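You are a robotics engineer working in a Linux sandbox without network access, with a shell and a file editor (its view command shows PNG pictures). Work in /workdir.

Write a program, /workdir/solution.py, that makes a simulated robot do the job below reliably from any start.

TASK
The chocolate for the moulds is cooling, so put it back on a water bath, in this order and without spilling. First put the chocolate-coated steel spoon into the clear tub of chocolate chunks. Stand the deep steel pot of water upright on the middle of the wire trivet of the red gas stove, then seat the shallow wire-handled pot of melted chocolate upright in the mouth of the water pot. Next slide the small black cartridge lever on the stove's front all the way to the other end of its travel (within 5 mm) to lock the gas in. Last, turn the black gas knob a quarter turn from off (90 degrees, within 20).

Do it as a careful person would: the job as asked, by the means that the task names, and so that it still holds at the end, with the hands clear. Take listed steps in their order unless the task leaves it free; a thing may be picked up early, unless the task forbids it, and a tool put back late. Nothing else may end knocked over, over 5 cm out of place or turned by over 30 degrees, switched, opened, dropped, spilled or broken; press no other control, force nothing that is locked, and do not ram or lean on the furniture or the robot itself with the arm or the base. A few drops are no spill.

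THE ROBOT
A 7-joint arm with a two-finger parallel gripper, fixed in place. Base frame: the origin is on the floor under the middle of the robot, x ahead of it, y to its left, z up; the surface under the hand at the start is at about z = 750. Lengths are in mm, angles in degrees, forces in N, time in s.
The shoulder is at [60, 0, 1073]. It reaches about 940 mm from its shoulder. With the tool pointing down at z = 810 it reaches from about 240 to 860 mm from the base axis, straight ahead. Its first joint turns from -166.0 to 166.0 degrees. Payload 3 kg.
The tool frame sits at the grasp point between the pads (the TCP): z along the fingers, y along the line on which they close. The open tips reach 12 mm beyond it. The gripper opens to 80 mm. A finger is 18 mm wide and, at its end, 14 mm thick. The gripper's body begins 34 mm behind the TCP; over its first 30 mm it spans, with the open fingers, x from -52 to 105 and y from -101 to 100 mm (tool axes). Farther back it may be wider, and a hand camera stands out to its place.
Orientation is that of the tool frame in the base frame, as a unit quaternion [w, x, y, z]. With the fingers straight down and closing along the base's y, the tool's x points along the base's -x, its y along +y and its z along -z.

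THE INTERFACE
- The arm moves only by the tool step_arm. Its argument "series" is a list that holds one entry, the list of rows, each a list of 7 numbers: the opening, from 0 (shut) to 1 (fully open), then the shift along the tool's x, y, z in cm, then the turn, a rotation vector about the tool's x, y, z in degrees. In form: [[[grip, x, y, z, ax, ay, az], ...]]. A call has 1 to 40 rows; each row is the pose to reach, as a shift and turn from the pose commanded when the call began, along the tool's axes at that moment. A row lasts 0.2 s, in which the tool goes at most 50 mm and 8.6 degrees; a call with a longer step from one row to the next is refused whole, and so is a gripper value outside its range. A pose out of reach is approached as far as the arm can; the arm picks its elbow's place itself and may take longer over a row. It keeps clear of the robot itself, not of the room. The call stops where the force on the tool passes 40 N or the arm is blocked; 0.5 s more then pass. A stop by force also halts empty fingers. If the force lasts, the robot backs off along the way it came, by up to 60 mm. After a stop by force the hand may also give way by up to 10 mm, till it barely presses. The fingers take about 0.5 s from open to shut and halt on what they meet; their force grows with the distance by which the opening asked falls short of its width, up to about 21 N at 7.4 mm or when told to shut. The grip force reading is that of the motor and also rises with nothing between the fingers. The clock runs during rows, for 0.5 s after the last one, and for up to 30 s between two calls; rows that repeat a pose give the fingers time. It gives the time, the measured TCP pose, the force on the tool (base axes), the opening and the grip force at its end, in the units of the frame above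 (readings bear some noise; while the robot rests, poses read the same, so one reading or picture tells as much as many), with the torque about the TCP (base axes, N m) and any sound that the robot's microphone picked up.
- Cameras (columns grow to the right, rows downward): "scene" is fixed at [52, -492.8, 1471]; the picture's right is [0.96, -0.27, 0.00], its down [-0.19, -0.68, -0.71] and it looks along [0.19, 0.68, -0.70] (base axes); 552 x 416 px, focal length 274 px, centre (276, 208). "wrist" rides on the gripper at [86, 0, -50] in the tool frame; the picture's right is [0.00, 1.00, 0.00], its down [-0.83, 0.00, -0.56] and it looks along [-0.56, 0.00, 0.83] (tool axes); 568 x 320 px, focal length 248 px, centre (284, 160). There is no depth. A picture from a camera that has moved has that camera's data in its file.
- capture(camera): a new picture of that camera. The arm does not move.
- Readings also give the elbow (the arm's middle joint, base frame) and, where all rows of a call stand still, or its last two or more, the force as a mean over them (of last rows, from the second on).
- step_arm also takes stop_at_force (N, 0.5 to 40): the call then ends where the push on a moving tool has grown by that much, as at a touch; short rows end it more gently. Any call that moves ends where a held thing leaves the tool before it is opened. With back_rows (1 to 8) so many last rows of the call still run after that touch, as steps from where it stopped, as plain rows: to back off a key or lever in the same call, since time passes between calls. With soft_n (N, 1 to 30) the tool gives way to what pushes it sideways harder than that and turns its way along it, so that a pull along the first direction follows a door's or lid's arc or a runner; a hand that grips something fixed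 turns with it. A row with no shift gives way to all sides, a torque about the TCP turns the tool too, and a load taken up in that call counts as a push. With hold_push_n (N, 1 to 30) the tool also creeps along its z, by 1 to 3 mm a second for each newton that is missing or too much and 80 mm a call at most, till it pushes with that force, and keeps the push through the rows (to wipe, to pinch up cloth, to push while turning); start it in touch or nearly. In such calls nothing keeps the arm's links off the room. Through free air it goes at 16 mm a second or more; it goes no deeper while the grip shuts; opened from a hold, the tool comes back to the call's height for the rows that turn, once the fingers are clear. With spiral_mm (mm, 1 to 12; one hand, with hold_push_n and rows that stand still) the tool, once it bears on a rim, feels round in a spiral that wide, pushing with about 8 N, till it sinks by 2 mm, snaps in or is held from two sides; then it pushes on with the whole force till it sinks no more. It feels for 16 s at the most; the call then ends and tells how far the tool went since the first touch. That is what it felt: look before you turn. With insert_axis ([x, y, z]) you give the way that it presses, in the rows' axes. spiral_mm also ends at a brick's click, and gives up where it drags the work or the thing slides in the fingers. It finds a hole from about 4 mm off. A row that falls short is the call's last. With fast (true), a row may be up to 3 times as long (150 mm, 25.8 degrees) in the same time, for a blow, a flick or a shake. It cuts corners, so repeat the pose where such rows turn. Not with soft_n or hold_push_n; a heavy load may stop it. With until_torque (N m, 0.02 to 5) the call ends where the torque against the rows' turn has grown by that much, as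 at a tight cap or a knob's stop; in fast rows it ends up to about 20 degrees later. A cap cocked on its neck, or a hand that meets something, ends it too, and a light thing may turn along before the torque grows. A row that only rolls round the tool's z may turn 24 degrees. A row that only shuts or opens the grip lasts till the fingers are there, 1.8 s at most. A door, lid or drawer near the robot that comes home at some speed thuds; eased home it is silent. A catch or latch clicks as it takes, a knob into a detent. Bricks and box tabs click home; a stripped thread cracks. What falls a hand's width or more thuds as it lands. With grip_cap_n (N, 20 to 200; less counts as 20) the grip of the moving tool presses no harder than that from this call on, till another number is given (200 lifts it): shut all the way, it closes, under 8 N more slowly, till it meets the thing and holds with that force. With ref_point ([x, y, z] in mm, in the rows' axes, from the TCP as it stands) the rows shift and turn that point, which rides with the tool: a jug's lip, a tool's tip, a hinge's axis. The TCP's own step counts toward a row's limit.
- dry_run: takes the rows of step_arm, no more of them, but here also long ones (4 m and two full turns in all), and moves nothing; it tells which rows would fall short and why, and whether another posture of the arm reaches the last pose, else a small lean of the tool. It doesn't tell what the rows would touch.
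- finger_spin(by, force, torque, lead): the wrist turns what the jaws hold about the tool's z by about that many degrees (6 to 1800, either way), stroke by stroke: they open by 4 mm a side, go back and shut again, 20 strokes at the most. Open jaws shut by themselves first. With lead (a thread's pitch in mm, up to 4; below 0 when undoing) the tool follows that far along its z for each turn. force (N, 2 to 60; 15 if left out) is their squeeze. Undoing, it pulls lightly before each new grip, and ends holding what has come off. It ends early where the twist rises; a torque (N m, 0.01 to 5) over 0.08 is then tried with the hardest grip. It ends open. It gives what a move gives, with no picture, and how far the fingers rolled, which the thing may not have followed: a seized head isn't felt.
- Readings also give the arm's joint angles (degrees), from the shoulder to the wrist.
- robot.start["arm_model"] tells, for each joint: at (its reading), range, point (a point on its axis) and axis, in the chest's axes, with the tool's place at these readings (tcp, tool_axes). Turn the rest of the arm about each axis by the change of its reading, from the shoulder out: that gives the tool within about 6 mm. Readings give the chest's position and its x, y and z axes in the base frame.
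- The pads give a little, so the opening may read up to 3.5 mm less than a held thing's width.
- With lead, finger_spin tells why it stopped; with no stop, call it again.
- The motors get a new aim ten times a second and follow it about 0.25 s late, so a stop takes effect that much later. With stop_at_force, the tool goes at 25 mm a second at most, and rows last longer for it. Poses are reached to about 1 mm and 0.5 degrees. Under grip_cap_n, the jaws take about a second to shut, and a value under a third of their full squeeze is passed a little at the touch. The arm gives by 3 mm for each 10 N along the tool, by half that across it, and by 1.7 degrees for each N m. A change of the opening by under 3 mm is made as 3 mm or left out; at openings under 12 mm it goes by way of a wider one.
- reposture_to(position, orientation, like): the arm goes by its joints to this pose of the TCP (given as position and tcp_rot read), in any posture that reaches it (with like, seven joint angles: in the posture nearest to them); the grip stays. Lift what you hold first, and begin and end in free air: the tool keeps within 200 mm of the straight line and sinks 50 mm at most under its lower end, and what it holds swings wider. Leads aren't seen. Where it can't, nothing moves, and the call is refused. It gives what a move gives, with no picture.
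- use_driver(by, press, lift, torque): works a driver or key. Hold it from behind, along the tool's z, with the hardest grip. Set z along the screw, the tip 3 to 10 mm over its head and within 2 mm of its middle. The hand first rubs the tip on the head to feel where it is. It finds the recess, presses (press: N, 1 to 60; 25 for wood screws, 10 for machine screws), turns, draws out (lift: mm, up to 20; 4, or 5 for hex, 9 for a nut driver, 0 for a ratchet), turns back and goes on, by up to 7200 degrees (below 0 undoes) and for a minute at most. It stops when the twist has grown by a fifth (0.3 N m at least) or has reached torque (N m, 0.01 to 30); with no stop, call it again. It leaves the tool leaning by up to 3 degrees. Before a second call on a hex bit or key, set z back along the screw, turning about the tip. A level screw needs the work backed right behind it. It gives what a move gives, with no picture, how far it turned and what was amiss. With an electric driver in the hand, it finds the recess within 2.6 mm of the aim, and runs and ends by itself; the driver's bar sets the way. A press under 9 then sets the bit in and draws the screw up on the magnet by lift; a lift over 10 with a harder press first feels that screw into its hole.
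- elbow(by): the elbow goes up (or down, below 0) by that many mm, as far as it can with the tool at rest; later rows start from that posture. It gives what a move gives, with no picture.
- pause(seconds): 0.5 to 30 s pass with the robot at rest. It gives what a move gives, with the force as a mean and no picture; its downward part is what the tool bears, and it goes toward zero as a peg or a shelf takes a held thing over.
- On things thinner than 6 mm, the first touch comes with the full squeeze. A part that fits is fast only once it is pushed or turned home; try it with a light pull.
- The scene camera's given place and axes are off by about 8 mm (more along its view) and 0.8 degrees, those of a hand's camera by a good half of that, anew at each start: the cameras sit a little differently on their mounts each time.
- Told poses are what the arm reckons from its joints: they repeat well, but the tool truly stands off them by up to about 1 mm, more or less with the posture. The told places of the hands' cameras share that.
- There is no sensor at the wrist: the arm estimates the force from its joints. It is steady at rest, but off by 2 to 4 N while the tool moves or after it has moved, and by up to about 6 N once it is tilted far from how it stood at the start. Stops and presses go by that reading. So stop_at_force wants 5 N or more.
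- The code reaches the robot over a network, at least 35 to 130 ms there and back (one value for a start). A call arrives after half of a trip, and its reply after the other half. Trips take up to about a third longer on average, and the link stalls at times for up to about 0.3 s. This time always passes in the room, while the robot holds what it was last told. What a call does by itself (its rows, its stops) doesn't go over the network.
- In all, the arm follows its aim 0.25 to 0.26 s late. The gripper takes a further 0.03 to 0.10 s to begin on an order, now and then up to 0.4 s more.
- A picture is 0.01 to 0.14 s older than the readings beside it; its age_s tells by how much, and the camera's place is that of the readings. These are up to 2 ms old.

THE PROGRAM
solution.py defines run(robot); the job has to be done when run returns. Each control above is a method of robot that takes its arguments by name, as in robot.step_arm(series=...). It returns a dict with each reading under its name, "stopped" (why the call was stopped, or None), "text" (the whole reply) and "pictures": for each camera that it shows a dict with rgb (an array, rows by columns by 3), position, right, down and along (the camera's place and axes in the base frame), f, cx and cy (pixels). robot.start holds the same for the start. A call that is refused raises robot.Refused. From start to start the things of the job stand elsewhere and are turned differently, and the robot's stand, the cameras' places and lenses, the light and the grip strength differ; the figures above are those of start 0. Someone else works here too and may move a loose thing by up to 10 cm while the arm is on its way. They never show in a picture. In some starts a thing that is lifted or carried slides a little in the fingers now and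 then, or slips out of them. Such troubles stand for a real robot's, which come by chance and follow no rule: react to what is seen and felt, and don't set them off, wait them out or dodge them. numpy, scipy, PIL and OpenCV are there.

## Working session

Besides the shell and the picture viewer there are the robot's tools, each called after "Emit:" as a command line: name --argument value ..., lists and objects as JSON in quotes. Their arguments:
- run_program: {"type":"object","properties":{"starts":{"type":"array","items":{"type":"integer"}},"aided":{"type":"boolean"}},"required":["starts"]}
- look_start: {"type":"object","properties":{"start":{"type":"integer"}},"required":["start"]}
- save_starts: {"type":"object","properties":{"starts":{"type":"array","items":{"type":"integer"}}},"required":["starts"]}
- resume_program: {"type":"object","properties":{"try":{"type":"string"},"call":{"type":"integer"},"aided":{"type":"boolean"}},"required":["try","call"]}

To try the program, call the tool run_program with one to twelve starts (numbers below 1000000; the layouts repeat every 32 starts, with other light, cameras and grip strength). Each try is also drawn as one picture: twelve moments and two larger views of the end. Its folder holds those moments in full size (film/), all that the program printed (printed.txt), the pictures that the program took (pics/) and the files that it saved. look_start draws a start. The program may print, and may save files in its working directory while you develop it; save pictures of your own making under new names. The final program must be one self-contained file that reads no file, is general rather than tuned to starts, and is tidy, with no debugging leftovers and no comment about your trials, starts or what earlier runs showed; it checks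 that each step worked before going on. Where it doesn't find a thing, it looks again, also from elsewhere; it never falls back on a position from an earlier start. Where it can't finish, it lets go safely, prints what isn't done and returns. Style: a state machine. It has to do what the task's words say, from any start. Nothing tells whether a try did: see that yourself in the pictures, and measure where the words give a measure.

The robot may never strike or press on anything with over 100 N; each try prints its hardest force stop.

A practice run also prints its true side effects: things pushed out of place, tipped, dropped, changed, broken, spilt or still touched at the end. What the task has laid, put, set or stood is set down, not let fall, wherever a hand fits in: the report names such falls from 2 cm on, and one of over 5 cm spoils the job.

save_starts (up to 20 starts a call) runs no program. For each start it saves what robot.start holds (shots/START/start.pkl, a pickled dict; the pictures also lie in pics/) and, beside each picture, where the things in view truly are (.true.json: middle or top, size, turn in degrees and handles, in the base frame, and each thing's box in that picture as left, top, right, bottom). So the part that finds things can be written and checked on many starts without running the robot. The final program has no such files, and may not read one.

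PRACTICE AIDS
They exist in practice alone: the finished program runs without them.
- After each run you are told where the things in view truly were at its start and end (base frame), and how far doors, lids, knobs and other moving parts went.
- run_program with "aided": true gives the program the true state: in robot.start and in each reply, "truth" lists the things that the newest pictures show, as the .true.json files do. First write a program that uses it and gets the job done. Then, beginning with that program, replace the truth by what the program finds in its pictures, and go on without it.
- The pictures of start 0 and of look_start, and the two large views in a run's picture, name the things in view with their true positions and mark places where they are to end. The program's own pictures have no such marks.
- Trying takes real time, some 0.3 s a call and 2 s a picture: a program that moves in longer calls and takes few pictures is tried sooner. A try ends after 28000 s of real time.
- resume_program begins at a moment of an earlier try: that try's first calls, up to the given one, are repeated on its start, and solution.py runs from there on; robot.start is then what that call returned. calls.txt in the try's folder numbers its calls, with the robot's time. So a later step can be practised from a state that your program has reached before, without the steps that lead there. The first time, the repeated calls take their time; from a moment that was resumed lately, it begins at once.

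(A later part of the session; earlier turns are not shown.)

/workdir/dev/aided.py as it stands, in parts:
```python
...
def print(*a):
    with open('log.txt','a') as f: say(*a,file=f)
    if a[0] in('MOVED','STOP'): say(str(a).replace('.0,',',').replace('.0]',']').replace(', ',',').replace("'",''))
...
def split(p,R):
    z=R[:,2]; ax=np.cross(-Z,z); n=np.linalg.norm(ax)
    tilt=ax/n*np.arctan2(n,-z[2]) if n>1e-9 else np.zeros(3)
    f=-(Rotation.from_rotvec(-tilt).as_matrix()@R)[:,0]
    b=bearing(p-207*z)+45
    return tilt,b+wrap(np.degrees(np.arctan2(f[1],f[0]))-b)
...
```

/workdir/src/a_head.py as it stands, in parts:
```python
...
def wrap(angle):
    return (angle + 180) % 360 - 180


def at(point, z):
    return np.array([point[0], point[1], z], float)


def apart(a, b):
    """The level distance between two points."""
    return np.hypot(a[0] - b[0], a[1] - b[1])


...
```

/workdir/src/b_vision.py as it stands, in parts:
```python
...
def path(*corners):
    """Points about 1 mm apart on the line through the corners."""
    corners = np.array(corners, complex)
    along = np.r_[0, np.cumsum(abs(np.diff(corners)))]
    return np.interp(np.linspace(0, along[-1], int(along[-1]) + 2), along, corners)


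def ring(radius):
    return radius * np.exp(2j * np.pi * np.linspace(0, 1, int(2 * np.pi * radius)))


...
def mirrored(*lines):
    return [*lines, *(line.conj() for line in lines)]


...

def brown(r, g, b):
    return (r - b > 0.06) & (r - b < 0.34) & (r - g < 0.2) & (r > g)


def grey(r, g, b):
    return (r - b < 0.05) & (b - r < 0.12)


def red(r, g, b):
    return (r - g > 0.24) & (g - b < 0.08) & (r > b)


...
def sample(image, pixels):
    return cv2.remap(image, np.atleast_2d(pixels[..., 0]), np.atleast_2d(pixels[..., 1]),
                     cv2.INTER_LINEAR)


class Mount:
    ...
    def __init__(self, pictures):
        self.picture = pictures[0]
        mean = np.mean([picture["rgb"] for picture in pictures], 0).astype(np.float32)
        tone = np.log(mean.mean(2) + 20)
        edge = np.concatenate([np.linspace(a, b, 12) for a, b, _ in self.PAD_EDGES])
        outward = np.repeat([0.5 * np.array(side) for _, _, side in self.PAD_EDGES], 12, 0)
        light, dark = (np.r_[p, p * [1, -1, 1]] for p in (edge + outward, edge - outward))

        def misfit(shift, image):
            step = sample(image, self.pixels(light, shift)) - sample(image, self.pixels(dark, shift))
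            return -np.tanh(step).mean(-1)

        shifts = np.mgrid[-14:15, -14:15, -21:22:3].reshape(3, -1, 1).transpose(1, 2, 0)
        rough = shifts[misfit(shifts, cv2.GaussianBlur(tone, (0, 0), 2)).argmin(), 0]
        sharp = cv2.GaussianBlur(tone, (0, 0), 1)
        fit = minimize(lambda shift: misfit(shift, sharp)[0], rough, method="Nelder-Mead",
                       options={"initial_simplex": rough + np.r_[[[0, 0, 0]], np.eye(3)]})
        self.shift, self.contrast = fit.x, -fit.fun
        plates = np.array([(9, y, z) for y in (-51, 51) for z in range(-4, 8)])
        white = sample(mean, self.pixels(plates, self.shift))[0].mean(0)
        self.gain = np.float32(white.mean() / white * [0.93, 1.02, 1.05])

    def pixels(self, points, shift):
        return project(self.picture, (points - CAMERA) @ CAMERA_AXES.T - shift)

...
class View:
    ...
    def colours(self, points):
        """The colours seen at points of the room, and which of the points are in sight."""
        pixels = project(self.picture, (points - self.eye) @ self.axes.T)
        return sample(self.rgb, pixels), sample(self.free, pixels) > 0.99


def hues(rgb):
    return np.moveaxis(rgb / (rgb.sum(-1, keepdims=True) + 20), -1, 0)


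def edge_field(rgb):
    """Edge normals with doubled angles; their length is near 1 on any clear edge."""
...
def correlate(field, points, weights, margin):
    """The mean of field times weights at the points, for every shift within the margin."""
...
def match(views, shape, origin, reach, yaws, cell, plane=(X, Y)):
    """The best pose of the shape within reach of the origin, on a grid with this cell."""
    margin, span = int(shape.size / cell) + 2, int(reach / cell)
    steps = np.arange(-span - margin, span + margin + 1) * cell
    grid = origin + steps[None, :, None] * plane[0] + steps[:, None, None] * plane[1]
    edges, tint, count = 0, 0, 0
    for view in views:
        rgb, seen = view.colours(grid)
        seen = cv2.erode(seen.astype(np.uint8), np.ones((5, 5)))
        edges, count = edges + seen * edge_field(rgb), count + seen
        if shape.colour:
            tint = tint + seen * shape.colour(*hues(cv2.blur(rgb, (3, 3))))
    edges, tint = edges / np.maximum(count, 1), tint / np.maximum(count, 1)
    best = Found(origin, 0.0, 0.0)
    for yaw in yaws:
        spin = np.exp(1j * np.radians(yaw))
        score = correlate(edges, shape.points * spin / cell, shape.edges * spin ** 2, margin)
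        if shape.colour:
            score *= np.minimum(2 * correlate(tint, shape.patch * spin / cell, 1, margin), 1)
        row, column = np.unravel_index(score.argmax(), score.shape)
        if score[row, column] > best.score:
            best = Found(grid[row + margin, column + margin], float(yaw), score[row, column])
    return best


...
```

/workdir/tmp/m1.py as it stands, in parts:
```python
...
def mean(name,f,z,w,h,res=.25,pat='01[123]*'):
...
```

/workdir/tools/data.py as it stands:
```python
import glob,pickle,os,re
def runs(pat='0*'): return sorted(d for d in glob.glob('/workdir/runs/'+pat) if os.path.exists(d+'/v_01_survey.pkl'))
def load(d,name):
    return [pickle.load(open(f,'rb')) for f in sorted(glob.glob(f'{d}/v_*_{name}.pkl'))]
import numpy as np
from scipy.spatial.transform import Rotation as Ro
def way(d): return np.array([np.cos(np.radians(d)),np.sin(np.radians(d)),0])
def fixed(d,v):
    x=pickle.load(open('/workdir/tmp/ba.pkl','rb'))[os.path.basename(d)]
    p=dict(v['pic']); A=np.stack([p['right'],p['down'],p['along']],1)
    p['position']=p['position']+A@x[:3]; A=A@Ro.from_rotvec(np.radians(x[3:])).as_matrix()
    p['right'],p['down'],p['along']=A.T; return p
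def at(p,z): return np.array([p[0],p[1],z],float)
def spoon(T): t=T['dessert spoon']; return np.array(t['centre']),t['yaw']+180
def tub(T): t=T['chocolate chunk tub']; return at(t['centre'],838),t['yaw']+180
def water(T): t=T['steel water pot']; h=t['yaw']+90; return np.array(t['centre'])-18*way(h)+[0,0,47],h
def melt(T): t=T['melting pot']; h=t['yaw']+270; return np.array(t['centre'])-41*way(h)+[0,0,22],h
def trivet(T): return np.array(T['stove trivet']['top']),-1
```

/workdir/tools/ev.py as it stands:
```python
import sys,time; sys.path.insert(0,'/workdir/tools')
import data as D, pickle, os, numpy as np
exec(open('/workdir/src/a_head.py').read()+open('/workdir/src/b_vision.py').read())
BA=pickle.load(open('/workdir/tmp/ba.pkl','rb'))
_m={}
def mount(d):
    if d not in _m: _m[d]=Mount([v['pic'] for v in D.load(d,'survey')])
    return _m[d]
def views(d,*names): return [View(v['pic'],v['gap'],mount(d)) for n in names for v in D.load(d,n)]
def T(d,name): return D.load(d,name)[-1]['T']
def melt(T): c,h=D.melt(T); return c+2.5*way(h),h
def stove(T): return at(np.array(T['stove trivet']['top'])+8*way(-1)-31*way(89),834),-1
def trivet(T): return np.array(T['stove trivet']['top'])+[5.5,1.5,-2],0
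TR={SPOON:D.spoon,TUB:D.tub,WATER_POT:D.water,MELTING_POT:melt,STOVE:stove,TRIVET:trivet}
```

View /workdir/tmp/a.png

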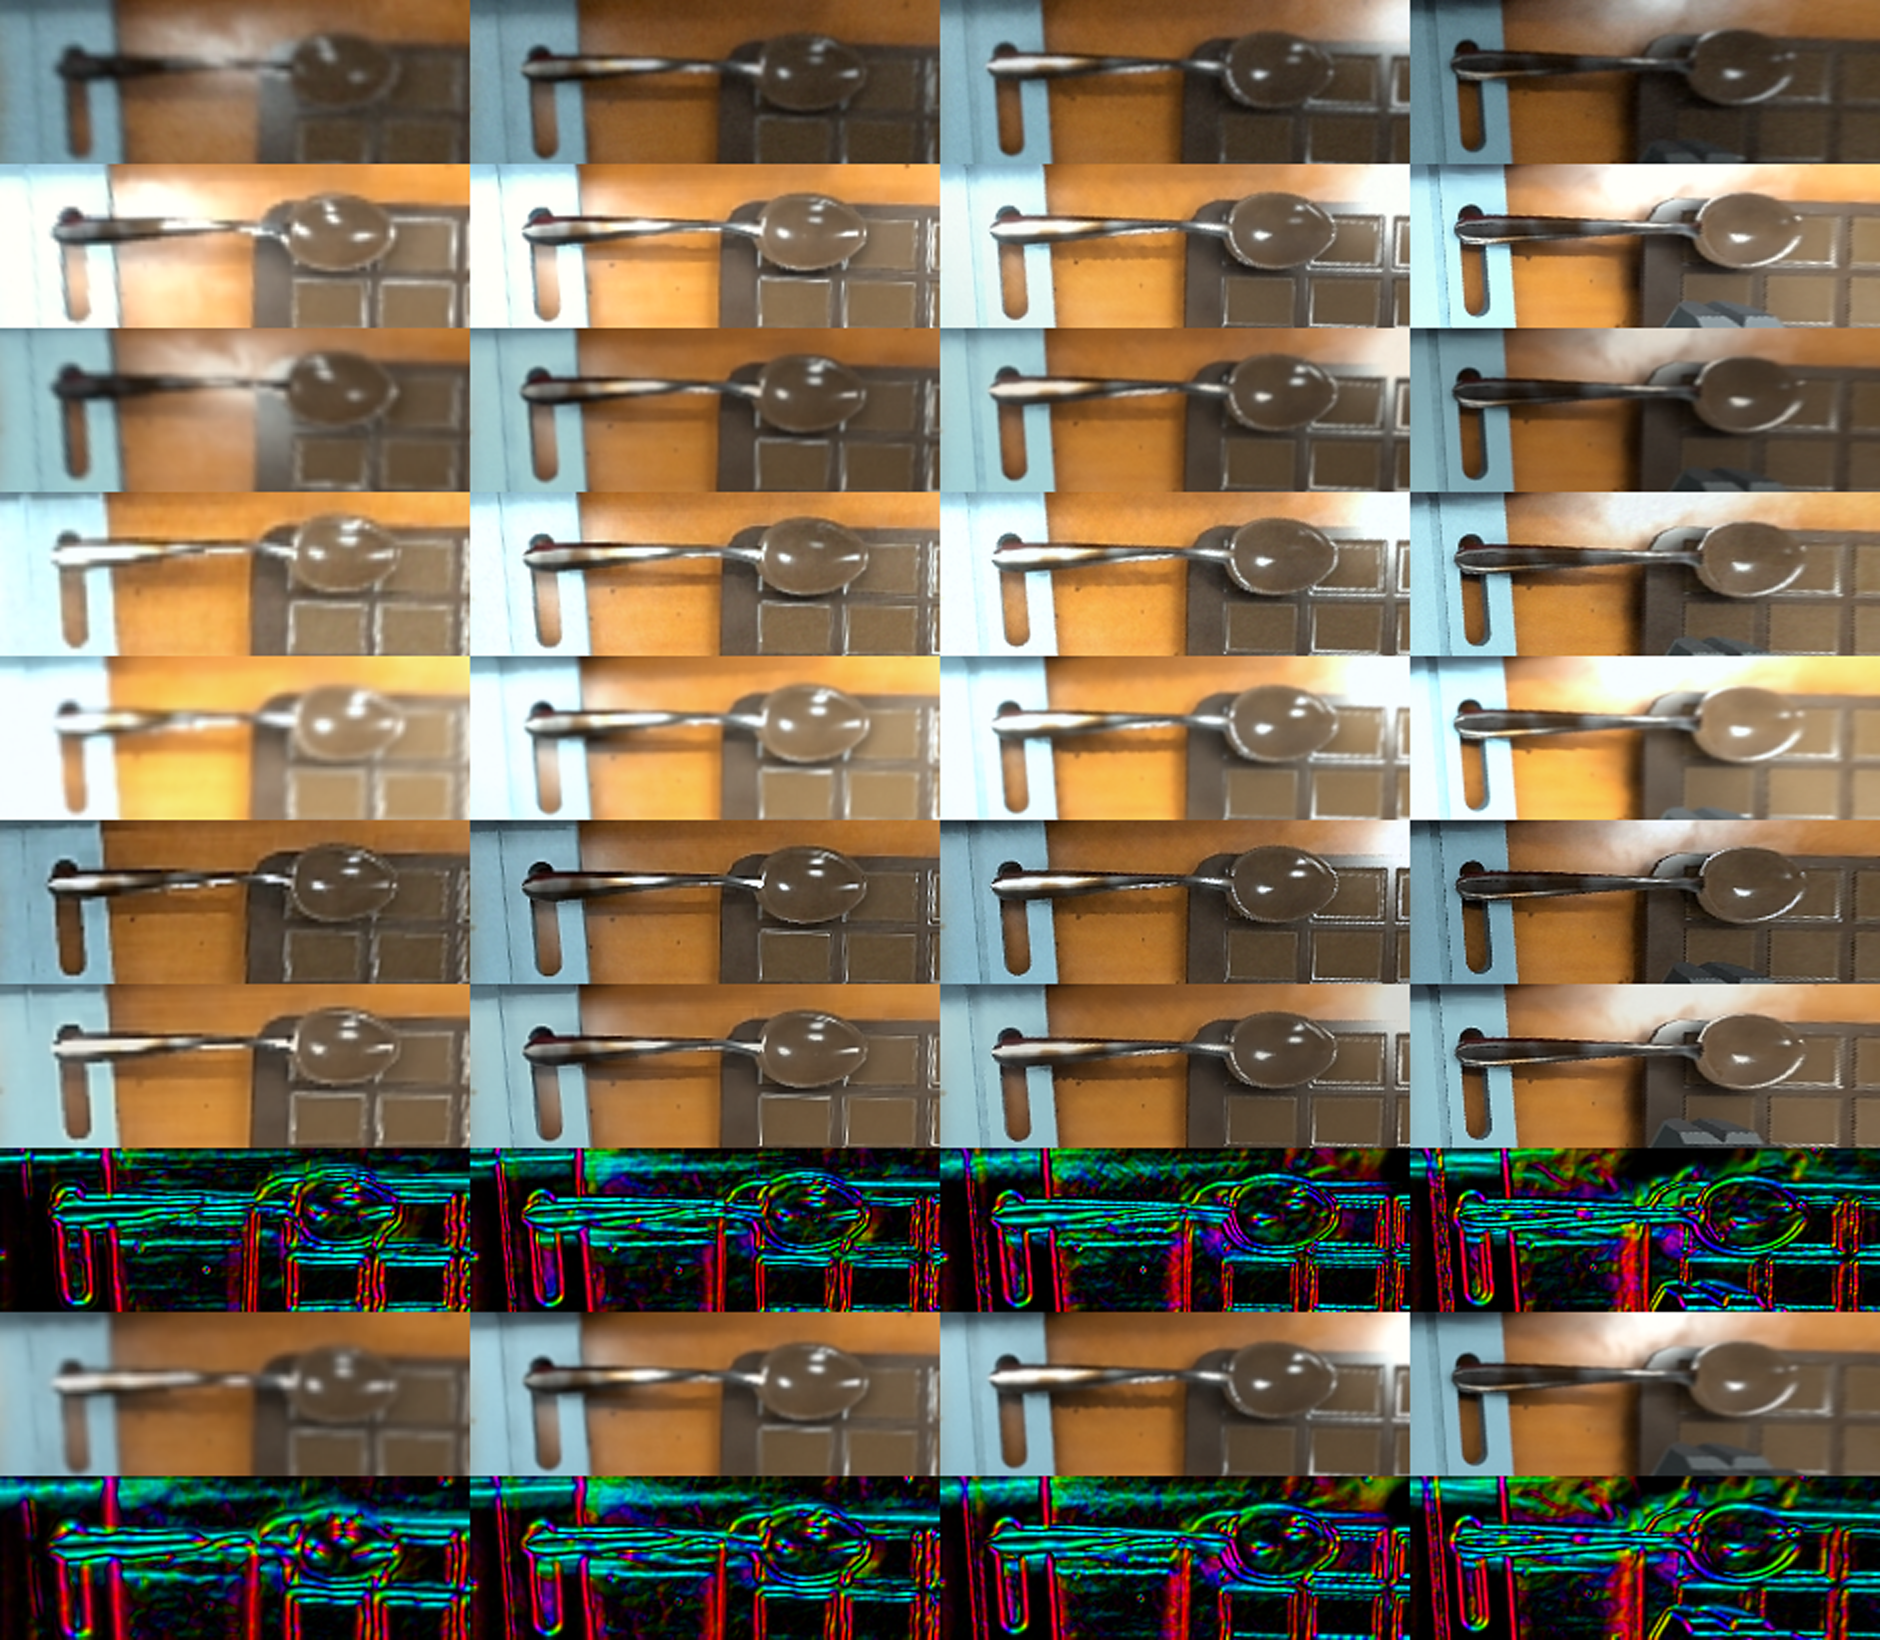

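```bash
cd /workdir && cat > tmp/t4.py <<'E'
exec(open('tools/ev.py').read())
def ef(rgb,floor,smooth):
    tone=cv2.GaussianBlur(np.log(rgb+25),(0,0),0.7); s=np.gradient(tone,axis=1)+1j*np.gradient(tone,axis=0); f=(s**2).mean(2)
    if smooth: f=cv2.GaussianBlur(f.real,(0,0),smooth)+1j*cv2.GaussianBlur(f.imag,(0,0),smooth); m=cv2.GaussianBlur((abs(s)**2).mean(2),(0,0),smooth)
    else: m=abs(f)
    return f/(cv2.dilate(m,np.ones((3,3)))+floor**2)
def ln(*lines):
    p=np.concatenate(lines); t=np.concatenate([np.gradient(l) for l in lines]); return p,-(t/abs(t))**2
bowl=60+ring(18.5)+9*ring(18.5).real/18.5
bp,bw=ln(bowl); dg=abs(bw.imag)
ch={'e':lambda c:ef(c,.025,0),'s':lambda c:ef(c,.025,.8),'S':lambda c:ef(c,.08,.8),'b':lambda c:brown(*hues(cv2.blur(c,(3,3))))*1.}
parts={'hand':('S',*ln(*mirrored(path(-80+4.5j,-72+5j,-45+4j,-15+2.3j,5+1.6j,31+2j)))),
 'flank':('S',*ln(*mirrored(path(-80+15j,20+11j)))),
 'bowl':('s',bp,bw),'diag':('s',bp,1j*bw.imag*2),'bowl_e':('e',bp,bw),'diag_e':('e',bp,1j*bw.imag*2),
 'in':('s',*ln(60+(bowl-60)*.6)),'out':('s',*ln(60+(bowl-60)*1.4)),
 'brown':('b',60+(bowl-60)*.7,1),'fb1':('b',path(-80+14j,10+10j),1),'fb2':('b',path(-80-14j,10-10j),1),'hb':('b',path(-80,25),1)}
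def maps(V,origin,reach,cell):
    margin,span=int(105/cell)+2,int(reach/cell); st=np.arange(-span-margin,span+margin+1)*cell
    grid=origin+st[None,:,None]*X+st[:,None,None]*Y; F={k:0 for k in ch}; n=0
    for v in V:
        rgb,seen=v.colours(grid); seen=cv2.erode(seen.astype(np.uint8),np.ones((5,5))); n=n+seen
        for k in ch: F[k]=F[k]+seen*ch[k](rgb)
    return {k:F[k]/np.maximum(n,1) for k in F},grid[margin:-margin,margin:-margin],margin
out=[]
for d in D.runs('013*'):
  for names,org,reach,cell in((['survey'],None,500,2.),(['spoon'],0,150,2.),(['spoon2'],0,150,2.)):
    c,h=D.spoon(T(d,names[0])); F,G,mg=maps(views(d,*names),at([650,c[1]-50] if org is None else c,766),reach,cell)
    cand=[]
    for yaw in range(-180,180,3):
        sp=np.exp(1j*np.radians(yaw)); co=lambda k:correlate(F[parts[k][0]],parts[k][1]*sp/cell,parts[k][2]*(sp**2 if parts[k][0]!='b' else 1),mg)
        s=np.maximum(co('hand'),0)*np.maximum(co('bowl'),0)*np.minimum(2*co('brown'),1)
        pk=np.argwhere((s==cv2.dilate(s,np.ones((7,7))))&(s>.03))
        for r,q in pk:
            ft=[]
            for k,(c_,p,w) in parts.items():
                pp=p*sp/cell; val=F[c_][np.round(pp.imag).astype(int)+r+mg,np.round(pp.real).astype(int)+q+mg]
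                ft.append((val*np.conj(w*(sp**2 if c_!='b' else 1))).real.mean())
            cand.append([apart(G[r,q],c),abs(wrap(yaw-h)),*(G[r,q]-c)[:2],yaw,*ft])
    out.append((d,names[0],np.array(cand)))
pickle.dump((list(parts),out),open('tmp/sp.pkl','wb'))
E
cat > tmp/t5.py <<'E'
import pickle,numpy as np
names,out=pickle.load(open('tmp/sp.pkl','rb')); np.set_printoptions(linewidth=200,suppress=True,precision=2)
P=lambda x:np.maximum(x,0)
def test(expr,show=False):
    res={}
    for d,n,C in out:
        f=dict(zip([k if k!='in' else 'inn' for k in names],C[:,5:].T)); s=eval(expr,dict(np=np,P=P,mn=np.minimum,mx=np.maximum),f)
        ok=(C[:,0]<9)&(C[:,1]<6); bad=(C[:,0]>20)|(C[:,1]>15)
        i=np.argmax(s*ok); j=np.argmax(s*bad); res.setdefault(n,[]).append((s[i]*ok[i],s[j],C[i],C[j]))
    print(expr)
    for n,L in res.items():
        a=np.array([l[:2] for l in L]); print('  %-8s true %.2f..%.2f false ..%.2f worst ratio %.2f'%(n,a[:,0].min(),a[:,0].max(),a[:,1].max(),(a[:,0]/a[:,1]).min()))
        if show: print('     T',np.mean([l[2] for l in L],0)[5:]); k=np.argmin(a[:,0]/a[:,1]); print('     F',L[k][3][5:],L[k][3][2:5])
print(names)
test('np.sqrt(P(hand)*P(bowl))*mn(2*brown,1)',1)
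test('np.sqrt(P(hand-flank)*P(diag))*mn(2*brown,1)',1)
test('np.sqrt(P(hand-flank)*P(diag))*mn(2*brown,1)*(1-.25*fb1-.25*fb2)',1)
test('np.sqrt(P(hand-flank)*P(diag_e))*mn(2*brown,1)*(1-.25*fb1-.25*fb2)')
test('np.sqrt(P(hand-flank)*P(bowl))*mn(2*brown,1)*(1-.25*fb1-.25*fb2)')
test('np.sqrt(P(hand-flank)*P(bowl+diag-inn/2-out/2)/2)*mn(1.3*brown,1)*(1-.25*fb1-.25*fb2)')
E
time python3 tmp/t4.py; python3 tmp/t5.py
```

```text
['hand', 'flank', 'bowl', 'diag', 'bowl_e', 'diag_e', 'in', 'out', 'brown', 'fb1', 'fb2', 'hb']
np.sqrt(P(hand)*P(bowl))*mn(2*brown,1)
  survey   true 0.26..0.37 false ..0.36 worst ratio 0.87
     T [ 0.33  0.01  0.32  0.35  0.28  0.29 -0.02  0.1   0.9   0.56  0.52  0.65]
     F [0.41 0.21 0.22 0.11 0.21 0.1  0.1  0.   0.68 0.   0.03 0.18] [ -96. -280.  171.]
  spoon    true 0.34..0.44 false ..0.40 worst ratio 0.92
     T [ 0.51  0.12  0.26  0.24  0.28  0.24 -0.09  0.14  0.88  0.54  0.69  0.52]
     F [0.34 0.05 0.4  0.28 0.4  0.27 0.08 0.03 0.91 0.76 1.   0.72] [-86. 126.  84.]
  spoon2   true 0.41..0.49 false ..0.44 worst ratio 0.97
     T [0.49 0.02 0.41 0.44 0.37 0.38 0.03 0.13 0.94 0.3  0.46 0.34]
     F [0.43 0.08 0.44 0.27 0.42 0.27 0.04 0.07 1.   1.   0.6  0.53] [-84.  96. -81.]
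np.sqrt(P(hand-flank)*P(diag))*mn(2*brown,1)
  survey   true 0.28..0.40 false ..0.37 worst ratio 0.99
     T [ 0.34 -0.    0.31  0.35  0.27  0.29 -0.01  0.09  0.9   0.53  0.54  0.66]
     F [ 0.13 -0.02  0.3   0.54  0.3   0.52  0.08 -0.03  0.77  0.    0.    0.  ] [ 380.  314. -153.]
  spoon    true 0.28..0.34 false ..0.35 worst ratio 0.88
     T [ 0.51  0.12  0.26  0.24  0.27  0.23 -0.09  0.14  0.88  0.54  0.69  0.51]
     F [ 0.43  0.02  0.11  0.27  0.11  0.25 -0.01 -0.05  0.64  1.    0.18  0.58] [-96.  58. -93.]
  spoon2   true 0.39..0.51 false ..0.35 worst ratio 1.19
     T [0.49 0.03 0.4  0.44 0.36 0.38 0.04 0.13 0.93 0.3  0.45 0.34]
     F [ 0.32  0.07  0.21  0.5   0.21  0.49 -0.02  0.01  1.    0.18  0.6   0.74] [12. 32. 72.]
np.sqrt(P(hand-flank)*P(diag))*mn(2*brown,1)*(1-.25*fb1-.25*fb2)
  survey   true 0.19..0.30 false ..0.29 worst ratio 0.66
     T [ 0.34 -0.    0.31  0.35  0.27  0.29 -0.01  0.09  0.9   0.53  0.54  0.66]
     F [ 0.13 -0.02  0.3   0.54  0.3   0.52  0.08 -0.03  0.77  0.    0.    0.  ] [ 380.  314. -153.]
  spoon    true 0.19..0.23 false ..0.27 worst ratio 0.73
     T [ 0.51  0.12  0.26  0.24  0.28  0.24 -0.09  0.14  0.88  0.54  0.68  0.51]
     F [ 0.42  0.01  0.15  0.17  0.16  0.19 -0.06  0.12  0.5   0.    0.    0.1 ] [ 26. -68.  93.]
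  spoon2   true 0.28..0.43 false ..0.31 worst ratio 1.11
     T [0.49 0.03 0.4  0.44 0.36 0.38 0.04 0.13 0.93 0.3  0.45 0.34]
     F [ 0.22 -0.01  0.14  0.3   0.13  0.27  0.01 -0.04  0.86  0.    0.12  0.02] [142.  66. 177.]
np.sqrt(P(hand-flank)*P(diag_e))*mn(2*brown,1)*(1-.25*fb1-.25*fb2)
  survey   true 0.18..0.27 false ..0.28 worst ratio 0.64
  spoon    true 0.17..0.24 false ..0.28 worst ratio 0.61
  spoon2   true 0.27..0.41 false ..0.32 worst ratio 1.10
np.sqrt(P(hand-flank)*P(bowl))*mn(2*brown,1)*(1-.25*fb1-.25*fb2)
  survey   true 0.18..0.28 false ..0.36 worst ratio 0.69
  spoon    true 0.19..0.25 false ..0.28 worst ratio 0.73
  spoon2   true 0.27..0.42 false ..0.28 worst ratio 1.07
np.sqrt(P(hand-flank)*P(bowl+diag-inn/2-out/2)/2)*mn(1.3*brown,1)*(1-.25*fb1-.25*fb2)
  survey   true 0.18..0.28 false ..0.25 worst ratio 0.72
  spoon    true 0.19..0.22 false ..0.24 worst ratio 0.79
  spoon2   true 0.26..0.41 false ..0.27 worst ratio 1.12
real	2m39.391s
user	2m39.125s
sys	0m0.510s
```

```bash
cd /workdir && cat > tmp/t6.py <<'E'
exec(open('tools/ev.py').read())
np.set_printoptions(linewidth=220,suppress=True)
print('run white mean | table board frame cell bowl potin chunk stove wpin')
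for d in D.runs('013*'):
    if '311' in d: continue
    m=mount(d); P=[v['pic'] for v in D.load(d,'survey')]; mean=np.mean([p['rgb'] for p in P],0).astype(np.float32)
    plates=np.array([(9,y,z) for y in(-51,51) for z in range(-4,8)]); white=sample(mean,m.pixels(plates,m.shift))[0].mean()
    v=views(d,'spoon')[0]; c,h=D.spoon(T(d,'spoon')); g=np.mgrid[-3:4,-3:4,0:1].reshape(3,-1).T*1.
    col=lambda v,p,k=1:' '.join('%3d'%x for x in np.median(v.colours(p+g*k)[0][0],0))
    o=[col(v,at(c+[-60,0,0],750)),col(v,at(c+[-60,-70,0],758)),col(v,at(c+[-50,22,0],757)),col(v,at(c+[-37,60,0],756)),col(v,c+[0,60,-2],4),col(views(d,'melt')[0],melt(T(d,'melt'))[0],9),col(views(d,'tub')[0],D.tub(T(d,'tub'))[0],9),col(views(d,'trivet')[0],stove(T(d,'trivet'))[0]+[0,-120,0],4),col(views(d,'water')[0],D.water(T(d,'water'))[0],12)]
    print(d[-4:],'%3d %3d'%(white,mean[:220].mean()),'|'.join(o))
E
python3 tmp/t6.py
```

```text
run white mean | table board frame cell bowl potin chunk stove wpin
1018 123  67 135  86  38|121 160 173| 54  43  33| 67  54  36| 62  50  37| 57  47  36| 80  67  55|164  43  56| 70  81  78
t109 214 126 253 182  94|249 256 250|115  95  78|135 111  79|125 103  80|116 100  83|146 128 107|258 106 134|135 157 159
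1119 142  82 181 120  56|159 202 205| 76  61  46| 93  73  49| 84  67  50| 78  65  50| 91  75  59|197  51  68| 70  80  79
1220 199 116 244 169  81|238 255 258|107  87  69|130 106  74|117  95  72|120 100  79|140 124 104|247  90 110|134 153 147
t210 230 143 247 197  94|231 254 262|131 108  85|167 137  96|148 123  93|122 106  84|197 176 147|247  98 120|150 175 172
t412 145  93 189 126  59|150 193 203| 83  67  52|110  87  60| 96  78  58| 92  76  61|132 112  92|204  59  77| 99 114 113
t513 143  89 185 122  57|147 191 206| 79  64  50|107  85  58| 94  77  57| 92  77  61|111  91  72|200  55  71| 74  84  83
t614 196 118 249 176  89|204 253 254|116  95  76|150 122  85|133 109  84|117 100  82|173 152 126|254  92 115|129 147 143
t715 127  77 172 113  52|137 179 191| 72  57  44| 91  72  48| 82  66  48| 79  65  50|104  89  72|166  48  61| 72  82  81
t816 173  93 189 125  58|169 221 233| 78  63  49| 94  76  52| 85  69  52| 85  73  59| 87  75  62|192  50  67|101 119 115
t917 124  78 170 111  51|135 177 190| 72  58  44| 90  72  48| 81  65  48| 70  58  45|105  90  76|180  53  67| 68  78  76
```

```bash
cd /workdir && python3 - <<'E'
s=open('src/b_vision.py').read()
s=s.replace('''def brown(r, g, b):
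    return (r - b > 0.06) & (r - b < 0.34) & (r - g < 0.2) & (r > g)


def grey(r, g, b):
    return (r - b < 0.05) & (b - r < 0.12)


def red(r, g, b):
    return (r - g > 0.24) & (g - b < 0.08) & (r > b)
''','''def brown(r, g, b):
    return (r < 145) & (r > 1.06 * g) & (r < 1.5 * g) & (g > 1.06 * b) & (r < 2.1 * b + 10)


def grey(r, g, b):
    return (r < b + 8) & (b < 1.4 * r + 8)


def red(r, g, b):
    return (r > 1.8 * g) & (r > 1.5 * b) & (b > 0.85 * g)
''')
s=s.replace("self.gain = np.float32(white.mean() / white * [0.93, 1.02, 1.05])","self.gain = np.float32(white.mean() / white * [0.93, 1.02, 1.05] * 90 / mean[:220].mean())")
s=s.replace('''def hues(rgb):
    return np.moveaxis(rgb / (rgb.sum(-1, keepdims=True) + 20), -1, 0)


''','').replace("shape.colour(*hues(cv2.blur(rgb, (3, 3))))","shape.colour(*cv2.split(cv2.blur(rgb, (3, 3))))")
open('src/b_vision.py','w').write(s)
s=open('tmp/t4.py').read()
s=s.replace("brown(*hues(cv2.blur(c,(3,3))))","brown(*cv2.split(cv2.blur(c,(3,3))))")
s=s.replace("bowl=60+ring(18.5)+9*ring(18.5).real/18.5","eg=np.array([33.5,35+6j,39+11.5j,46+16j,56+18.5j,66+17.5j,76+13.5j,84+7j,88]); bowl=path(*eg,*eg[-2::-1].conj())")
open('tmp/t4.py','w').write(s)
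s=open('tmp/t5.py').read()
s=s[:s.index("test('np.sqrt(P(hand)")]+'''
for e in sys.argv[1:]: test(e,1)
'''
open('tmp/t5.py','w').write('import sys\n'+s)
E
python3 tmp/t4.py; python3 tmp/t5.py 'np.sqrt(P(hand-flank)*P(bowl))*mn(1.3*brown,1)*(1-.7*mx(fb1,fb2))' 'np.sqrt(P(hand-flank)*P(bowl+diag)/2)*mn(1.3*brown,1)*(1-.7*mx(fb1,fb2))' 'np.cbrt(P(hand-flank)*P(bowl)*P(diag))*brown*(1-.5*fb1)*(1-.5*fb2)'
```

```text
['hand', 'flank', 'bowl', 'diag', 'bowl_e', 'diag_e', 'in', 'out', 'brown', 'fb1', 'fb2', 'hb']
np.sqrt(P(hand-flank)*P(bowl))*mn(1.3*brown,1)*(1-.7*mx(fb1,fb2))
  survey   true 0.25..0.35 false ..0.36 worst ratio 0.85
     T [ 0.33 -0.    0.34  0.36  0.31  0.32 -0.02  0.12  0.92  0.14  0.04  0.44]
     F [0.34 0.01 0.4  0.11 0.29 0.08 0.19 0.1  1.   0.01 0.   0.1 ] [ 256. -518.  -93.]
  spoon    true 0.23..0.35 false ..0.30 worst ratio 0.80
     T [ 0.51  0.13  0.29  0.21  0.3   0.21 -0.13  0.13  0.88  0.14  0.02  0.42]
     F [ 0.16 -0.03  0.43  0.29  0.39  0.27  0.06  0.15  1.    0.    0.02  0.14] [-82. -18.  81.]
  spoon2   true 0.36..0.45 false ..0.30 worst ratio 1.31
     T [0.48 0.02 0.44 0.44 0.38 0.37 0.03 0.17 0.96 0.13 0.04 0.35]
     F [ 0.41  0.05  0.29  0.15  0.29  0.16 -0.03  0.03  0.93  0.11  0.04  0.33] [  0. -22.  93.]
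np.sqrt(P(hand-flank)*P(bowl+diag)/2)*mn(1.3*brown,1)*(1-.7*mx(fb1,fb2))
  survey   true 0.25..0.36 false ..0.29 worst ratio 1.07
     T [ 0.33 -0.    0.34  0.36  0.31  0.32 -0.02  0.12  0.92  0.14  0.04  0.44]
     F [0.34 0.01 0.4  0.11 0.29 0.08 0.19 0.1  1.   0.01 0.   0.1 ] [ 256. -518.  -93.]
  spoon    true 0.21..0.32 false ..0.27 worst ratio 0.80
     T [ 0.51  0.13  0.29  0.21  0.3   0.21 -0.13  0.13  0.88  0.14  0.02  0.42]
     F [ 0.16 -0.03  0.43  0.29  0.39  0.27  0.06  0.15  1.    0.    0.02  0.14] [-82. -18.  81.]
  spoon2   true 0.36..0.45 false ..0.27 worst ratio 1.48
     T [0.48 0.02 0.44 0.45 0.39 0.37 0.03 0.18 0.96 0.14 0.04 0.38]
     F [ 0.41  0.05  0.29  0.15  0.29  0.16 -0.03  0.03  0.93  0.11  0.04  0.33] [  0. -22.  93.]
np.cbrt(P(hand-flank)*P(bowl)*P(diag))*brown*(1-.5*fb1)*(1-.5*fb2)
  survey   true 0.24..0.35 false ..0.28 worst ratio 1.02
     T [ 0.33 -0.    0.34  0.36  0.31  0.32 -0.02  0.12  0.92  0.14  0.04  0.44]
     F [ 0.29  0.06  0.35  0.25  0.31  0.24  0.3  -0.07  1.    0.02  0.01  0.15] [ 264. -510.  -75.]
  spoon    true 0.17..0.29 false ..0.31 worst ratio 0.59
     T [ 0.51  0.13  0.29  0.21  0.3   0.21 -0.13  0.13  0.88  0.14  0.02  0.42]
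     F [ 0.16 -0.03  0.43  0.29  0.39  0.27  0.06  0.15  1.    0.    0.02  0.14] [-82. -18.  81.]
  spoon2   true 0.35..0.45 false ..0.33 worst ratio 1.31
     T [0.48 0.02 0.45 0.45 0.39 0.37 0.03 0.18 0.96 0.14 0.04 0.39]
     F [ 0.14 -0.04  0.35  0.39  0.3   0.36  0.04  0.17  0.97  0.    0.09  0.09] [  8. 116. -99.]
```

```bash
cd /workdir && cat > tmp/t7.py <<'E'
exec(open('tools/ev.py').read())
def thin(rgb,cell):
    tone=np.clip(np.log(rgb/25+1)*100,0,255).astype(np.uint8)
    d=np.linalg.norm(tone.astype(np.float32)-cv2.medianBlur(tone,int(15/cell)*2+1),axis=2)
    return d**2/(d**2+45**2)
ims=[]
for d,names in(('runs/013_start1018',['survey']),('runs/013_start210',['survey']),('runs/013_start1018',['spoon']),('runs/013_start210',['spoon'])):
    c,h=D.spoon(T(d,names[0])); cell=1.5 if names==['survey'] else 1.
    g=at(c+[40,0,0],766)-(np.arange(-170,170)[:,None,None]*X+np.arange(-320,320)[None,:,None]*Y)*cell
    F=0;n=0;C=0;B=0
    for v in views(d,*names):
        rgb,seen=v.colours(g); F=F+seen*thin(rgb,cell); n=n+seen; C=C+seen[...,None]*rgb; B=B+seen*brown(*cv2.split(cv2.blur(rgb,(3,3))))
    n=np.maximum(n,1); ims.append(np.hstack([(C/n[...,None])[:,:,::-1],np.dstack([F/n*255]*3),np.dstack([B/n*255]*3)]))
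cv2.imwrite('tmp/a.png',np.clip(np.vstack(ims),0,255).astype(np.uint8))
E
python3 tmp/t7.py
```

```text
(no output)
```

View /workdir/tmp/a.png

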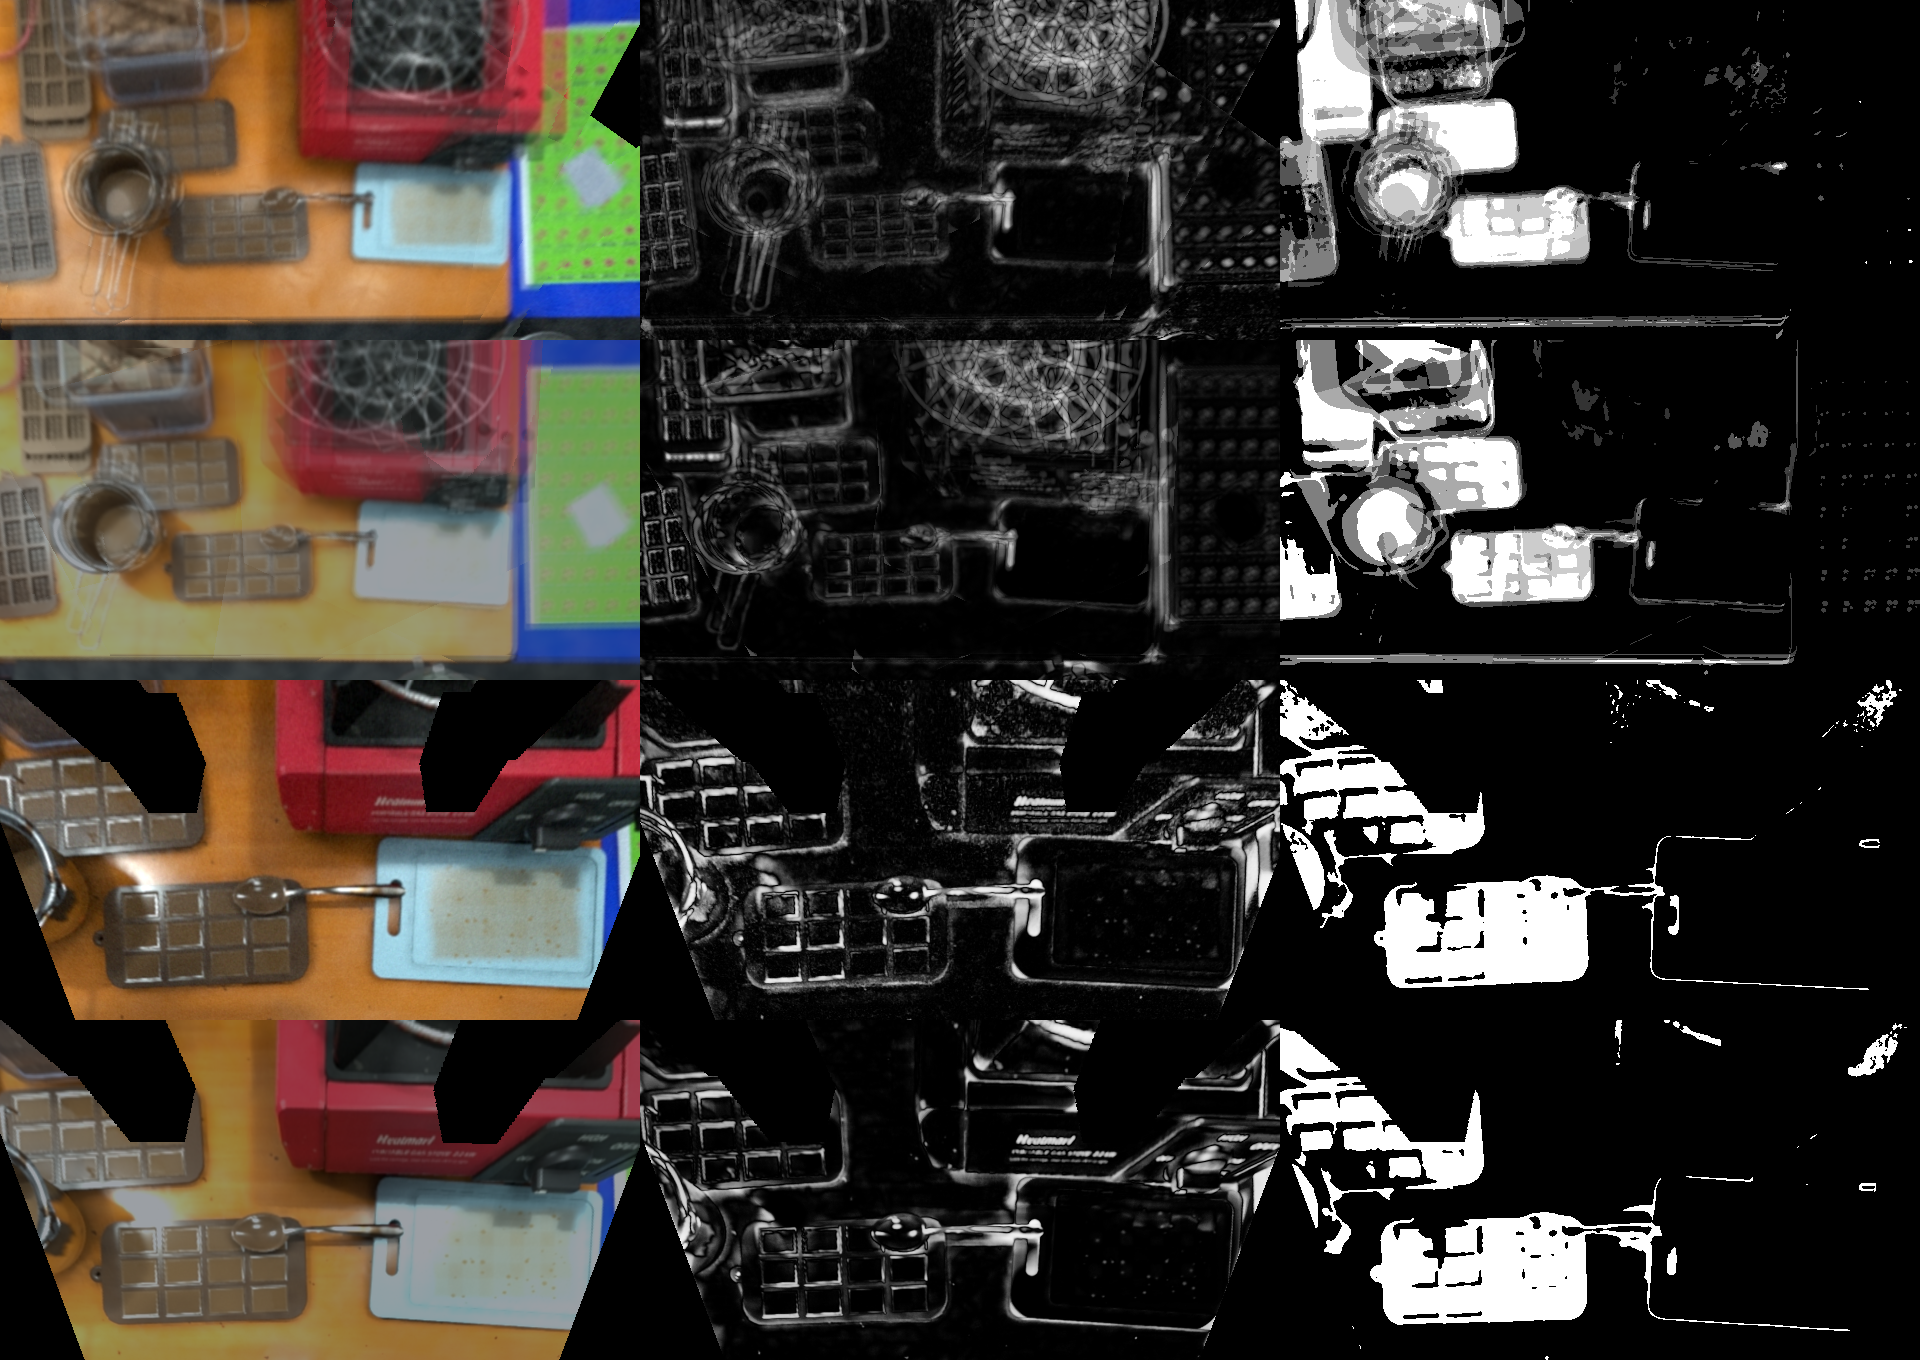

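```bash
cd /workdir && python3 - <<'E'
s=open('tmp/t4.py').read()
s=s.replace("def ln(*lines)","""def thin(rgb,cell=2.):
    tone=np.clip(np.log(rgb/25+1)*100,0,255).astype(np.uint8)
    d=np.linalg.norm(tone.astype(np.float32)-cv2.medianBlur(tone,int(15/cell)*2+1),axis=2)
    return d**2/(d**2+45**2)
def ln(*lines)""")
s=s.replace("ch={'e'","ch={'t':thin,'e'").replace("'hb':('b',path(-80,25),1)}","'hb':('b',path(-80,25),1),'th':('t',np.concatenate(mirrored(path(-82+2j,-72+4j,-45+3j,-15+1.5j,5+1j,31+1j))),1),'tf':('t',np.concatenate(mirrored(path(-82+13j,25+9j))),1),'te':('t',path(-92,-104),1),'ti':('t',60+(bowl-60)*.7,1)}")
s=s.replace("parts[k][0]!='b'","parts[k][0] not in'bt'").replace("c_!='b'","c_ not in'bt'")
s=s.replace("(['spoon2'],0,150,2.))","(['spoon2'],0,150,2.),(['spoon_hover'],0,150,2.),(['spoon','spoon2'],0,150,2.))").replace("out.append((d,names[0],","out.append((d,'+'.join(names),")
open('tmp/t4.py','w').write(s)
E
python3 tmp/t4.py; python3 tmp/t5.py 'np.cbrt(P(hand-flank)*P(bowl)*P(th-tf))*mn(1.3*brown,1)*(1-.5*mx(fb1,fb2))' 'np.cbrt(P(hand)*P(bowl+diag)/2*P(th-tf))*mn(1.3*brown,1)*(1-.25*fb1-.25*fb2)'  'np.sqrt(P(bowl+diag)/2*P(th-tf))*mn(1.3*brown,1)*(1-.25*fb1-.25*fb2)'
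```

```text
['hand', 'flank', 'bowl', 'diag', 'bowl_e', 'diag_e', 'in', 'out', 'brown', 'fb1', 'fb2', 'hb', 'th', 'tf', 'te', 'ti']
np.cbrt(P(hand-flank)*P(bowl)*P(th-tf))*mn(1.3*brown,1)*(1-.5*mx(fb1,fb2))
  survey   true 0.24..0.35 false ..0.24 worst ratio 1.18
     T [ 0.33  0.    0.34  0.36  0.31  0.31 -0.02  0.13  0.93  0.15  0.03  0.44  0.53  0.21  0.01  0.22]
     F [0.34 0.02 0.4  0.1  0.31 0.07 0.23 0.07 1.   0.01 0.   0.09 0.2  0.09 0.05 0.09] [ 260. -516.  -93.]
  spoon    true 0.24..0.34 false ..0.25 worst ratio 1.21
     T [ 0.51  0.13  0.29  0.21  0.3   0.21 -0.13  0.13  0.88  0.14  0.02  0.42  0.63  0.3   0.04  0.21]
     F [ 0.14 -0.02  0.43  0.27  0.4   0.24  0.1   0.15  1.    0.    0.02  0.04  0.14  0.02  0.    0.06] [-78. -20.  84.]
  spoon2   true 0.30..0.43 false ..0.29 worst ratio 1.31
     T [0.48 0.02 0.44 0.45 0.39 0.37 0.03 0.18 0.96 0.14 0.04 0.38 0.64 0.29 0.03 0.09]
     F [ 0.4   0.03  0.24  0.14  0.22  0.12 -0.03  0.09  0.88  0.11  0.07  0.25  0.54  0.29  0.01  0.28] [  0. -22.  93.]
  spoon_hover true 0.27..0.42 false ..0.28 worst ratio 1.10
     T [0.51 0.07 0.51 0.49 0.42 0.38 0.04 0.16 1.   0.12 0.02 0.44 0.58 0.31 0.07 0.06]
     F [ 0.42  0.02  0.2   0.3   0.18  0.29 -0.01 -0.03  0.85  0.    0.    0.    0.27  0.08  0.13  0.29] [142. 146.  93.]
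  spoon+spoon2 true 0.27..0.38 false ..0.27 worst ratio 1.36
     T [ 0.49  0.07  0.35  0.33  0.32  0.28 -0.02  0.15  0.94  0.15  0.03  0.4   0.63  0.3   0.03  0.14]
     F [ 0.37  0.1   0.27  0.19  0.25  0.16  0.02 -0.    0.92  0.09  0.02  0.33  0.55  0.29  0.02  0.24] [  2. -20.  96.]
np.cbrt(P(hand)*P(bowl+diag)/2*P(th-tf))*mn(1.3*brown,1)*(1-.25*fb1-.25*fb2)
  survey   true 0.25..0.37 false ..0.23 worst ratio 1.49
     T [ 0.33  0.02  0.35  0.36  0.31  0.31 -0.03  0.13  0.92  0.17  0.03  0.44  0.53  0.21  0.01  0.22]
     F [ 0.22 -0.02  0.24  0.13  0.21  0.13  0.27  0.14  1.    0.12  0.51  0.15  0.28  0.08  0.01  0.13] [ 226.  382. -168.]
  spoon    true 0.28..0.37 false ..0.28 worst ratio 1.23
     T [ 0.51  0.13  0.29  0.21  0.3   0.21 -0.13  0.13  0.88  0.14  0.02  0.42  0.63  0.3   0.04  0.21]
     F [ 0.39  0.14  0.26  0.21  0.23  0.16  0.03 -0.02  0.93  0.07  0.    0.32  0.54  0.29  0.01  0.27] [  2. -20.  96.]
  spoon2   true 0.32..0.44 false ..0.29 worst ratio 1.31
     T [0.48 0.02 0.44 0.45 0.39 0.37 0.03 0.18 0.96 0.14 0.04 0.38 0.64 0.29 0.03 0.09]
     F [0.42 0.08 0.33 0.22 0.32 0.23 0.09 0.1  1.   0.   1.   0.66 0.37 0.06 0.27 0.15] [-82. 126.  87.]
  spoon_hover true 0.31..0.44 false ..0.27 worst ratio 1.15
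     T [0.51 0.07 0.51 0.49 0.42 0.38 0.04 0.16 1.   0.12 0.02 0.44 0.58 0.31 0.07 0.06]
     F [ 0.42  0.02  0.2   0.3   0.18  0.29 -0.01 -0.03  0.85  0.    0.    0.    0.27  0.08  0.13  0.29] [142. 146.  93.]
  spoon+spoon2 true 0.30..0.40 false ..0.29 worst ratio 1.30
     T [ 0.49  0.07  0.35  0.33  0.32  0.28 -0.02  0.15  0.94  0.15  0.03  0.4   0.63  0.3   0.03  0.14]
     F [0.37 0.07 0.33 0.19 0.29 0.16 0.04 0.13 1.   1.   0.01 0.65 0.36 0.06 0.36 0.09] [-82. 102. -84.]
np.sqrt(P(bowl+diag)/2*P(th-tf))*mn(1.3*brown,1)*(1-.25*fb1-.25*fb2)
  survey   true 0.25..0.38 false ..0.22 worst ratio 1.36
     T [ 0.32  0.02  0.34  0.36  0.31  0.31 -0.03  0.14  0.92  0.17  0.03  0.43  0.53  0.2   0.01  0.22]
     F [ 0.16 -0.02  0.41  0.26  0.35  0.23  0.24  0.2   0.94  0.16  0.51  0.19  0.24  0.09  0.13  0.19] [ 218.  378. -165.]
  spoon    true 0.23..0.31 false ..0.25 worst ratio 1.08
     T [ 0.5   0.13  0.29  0.21  0.29  0.21 -0.12  0.13  0.88  0.14  0.02  0.42  0.63  0.3   0.04  0.21]
     F [ 0.28  0.27  0.28  0.2   0.28  0.2  -0.01  0.    0.92  0.27  0.07  0.34  0.49  0.2   0.04  0.24] [  6. -20.  99.]
  spoon2   true 0.28..0.43 false ..0.26 worst ratio 1.27
     T [0.47 0.02 0.45 0.45 0.39 0.38 0.03 0.18 0.96 0.14 0.04 0.4  0.64 0.29 0.03 0.09]
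     F [0.37 0.06 0.39 0.26 0.36 0.24 0.05 0.13 1.   1.   0.04 0.72 0.33 0.05 0.05 0.07] [-82.  96. -81.]
  spoon_hover true 0.26..0.42 false ..0.23 worst ratio 1.17
     T [0.51 0.07 0.51 0.49 0.42 0.38 0.04 0.16 1.   0.12 0.02 0.44 0.58 0.31 0.07 0.06]
     F [ 0.42  0.02  0.2   0.3   0.18  0.29 -0.01 -0.03  0.85  0.    0.    0.    0.27  0.08  0.13  0.29] [142. 146.  93.]
  spoon+spoon2 true 0.25..0.36 false ..0.25 worst ratio 1.19
     T [ 0.49  0.07  0.35  0.33  0.32  0.28 -0.02  0.15  0.94  0.15  0.03  0.4   0.63  0.3   0.03  0.14]
     F [0.37 0.07 0.33 0.19 0.29 0.16 0.04 0.13 1.   1.   0.01 0.65 0.36 0.06 0.36 0.09] [-82. 102. -84.]
```

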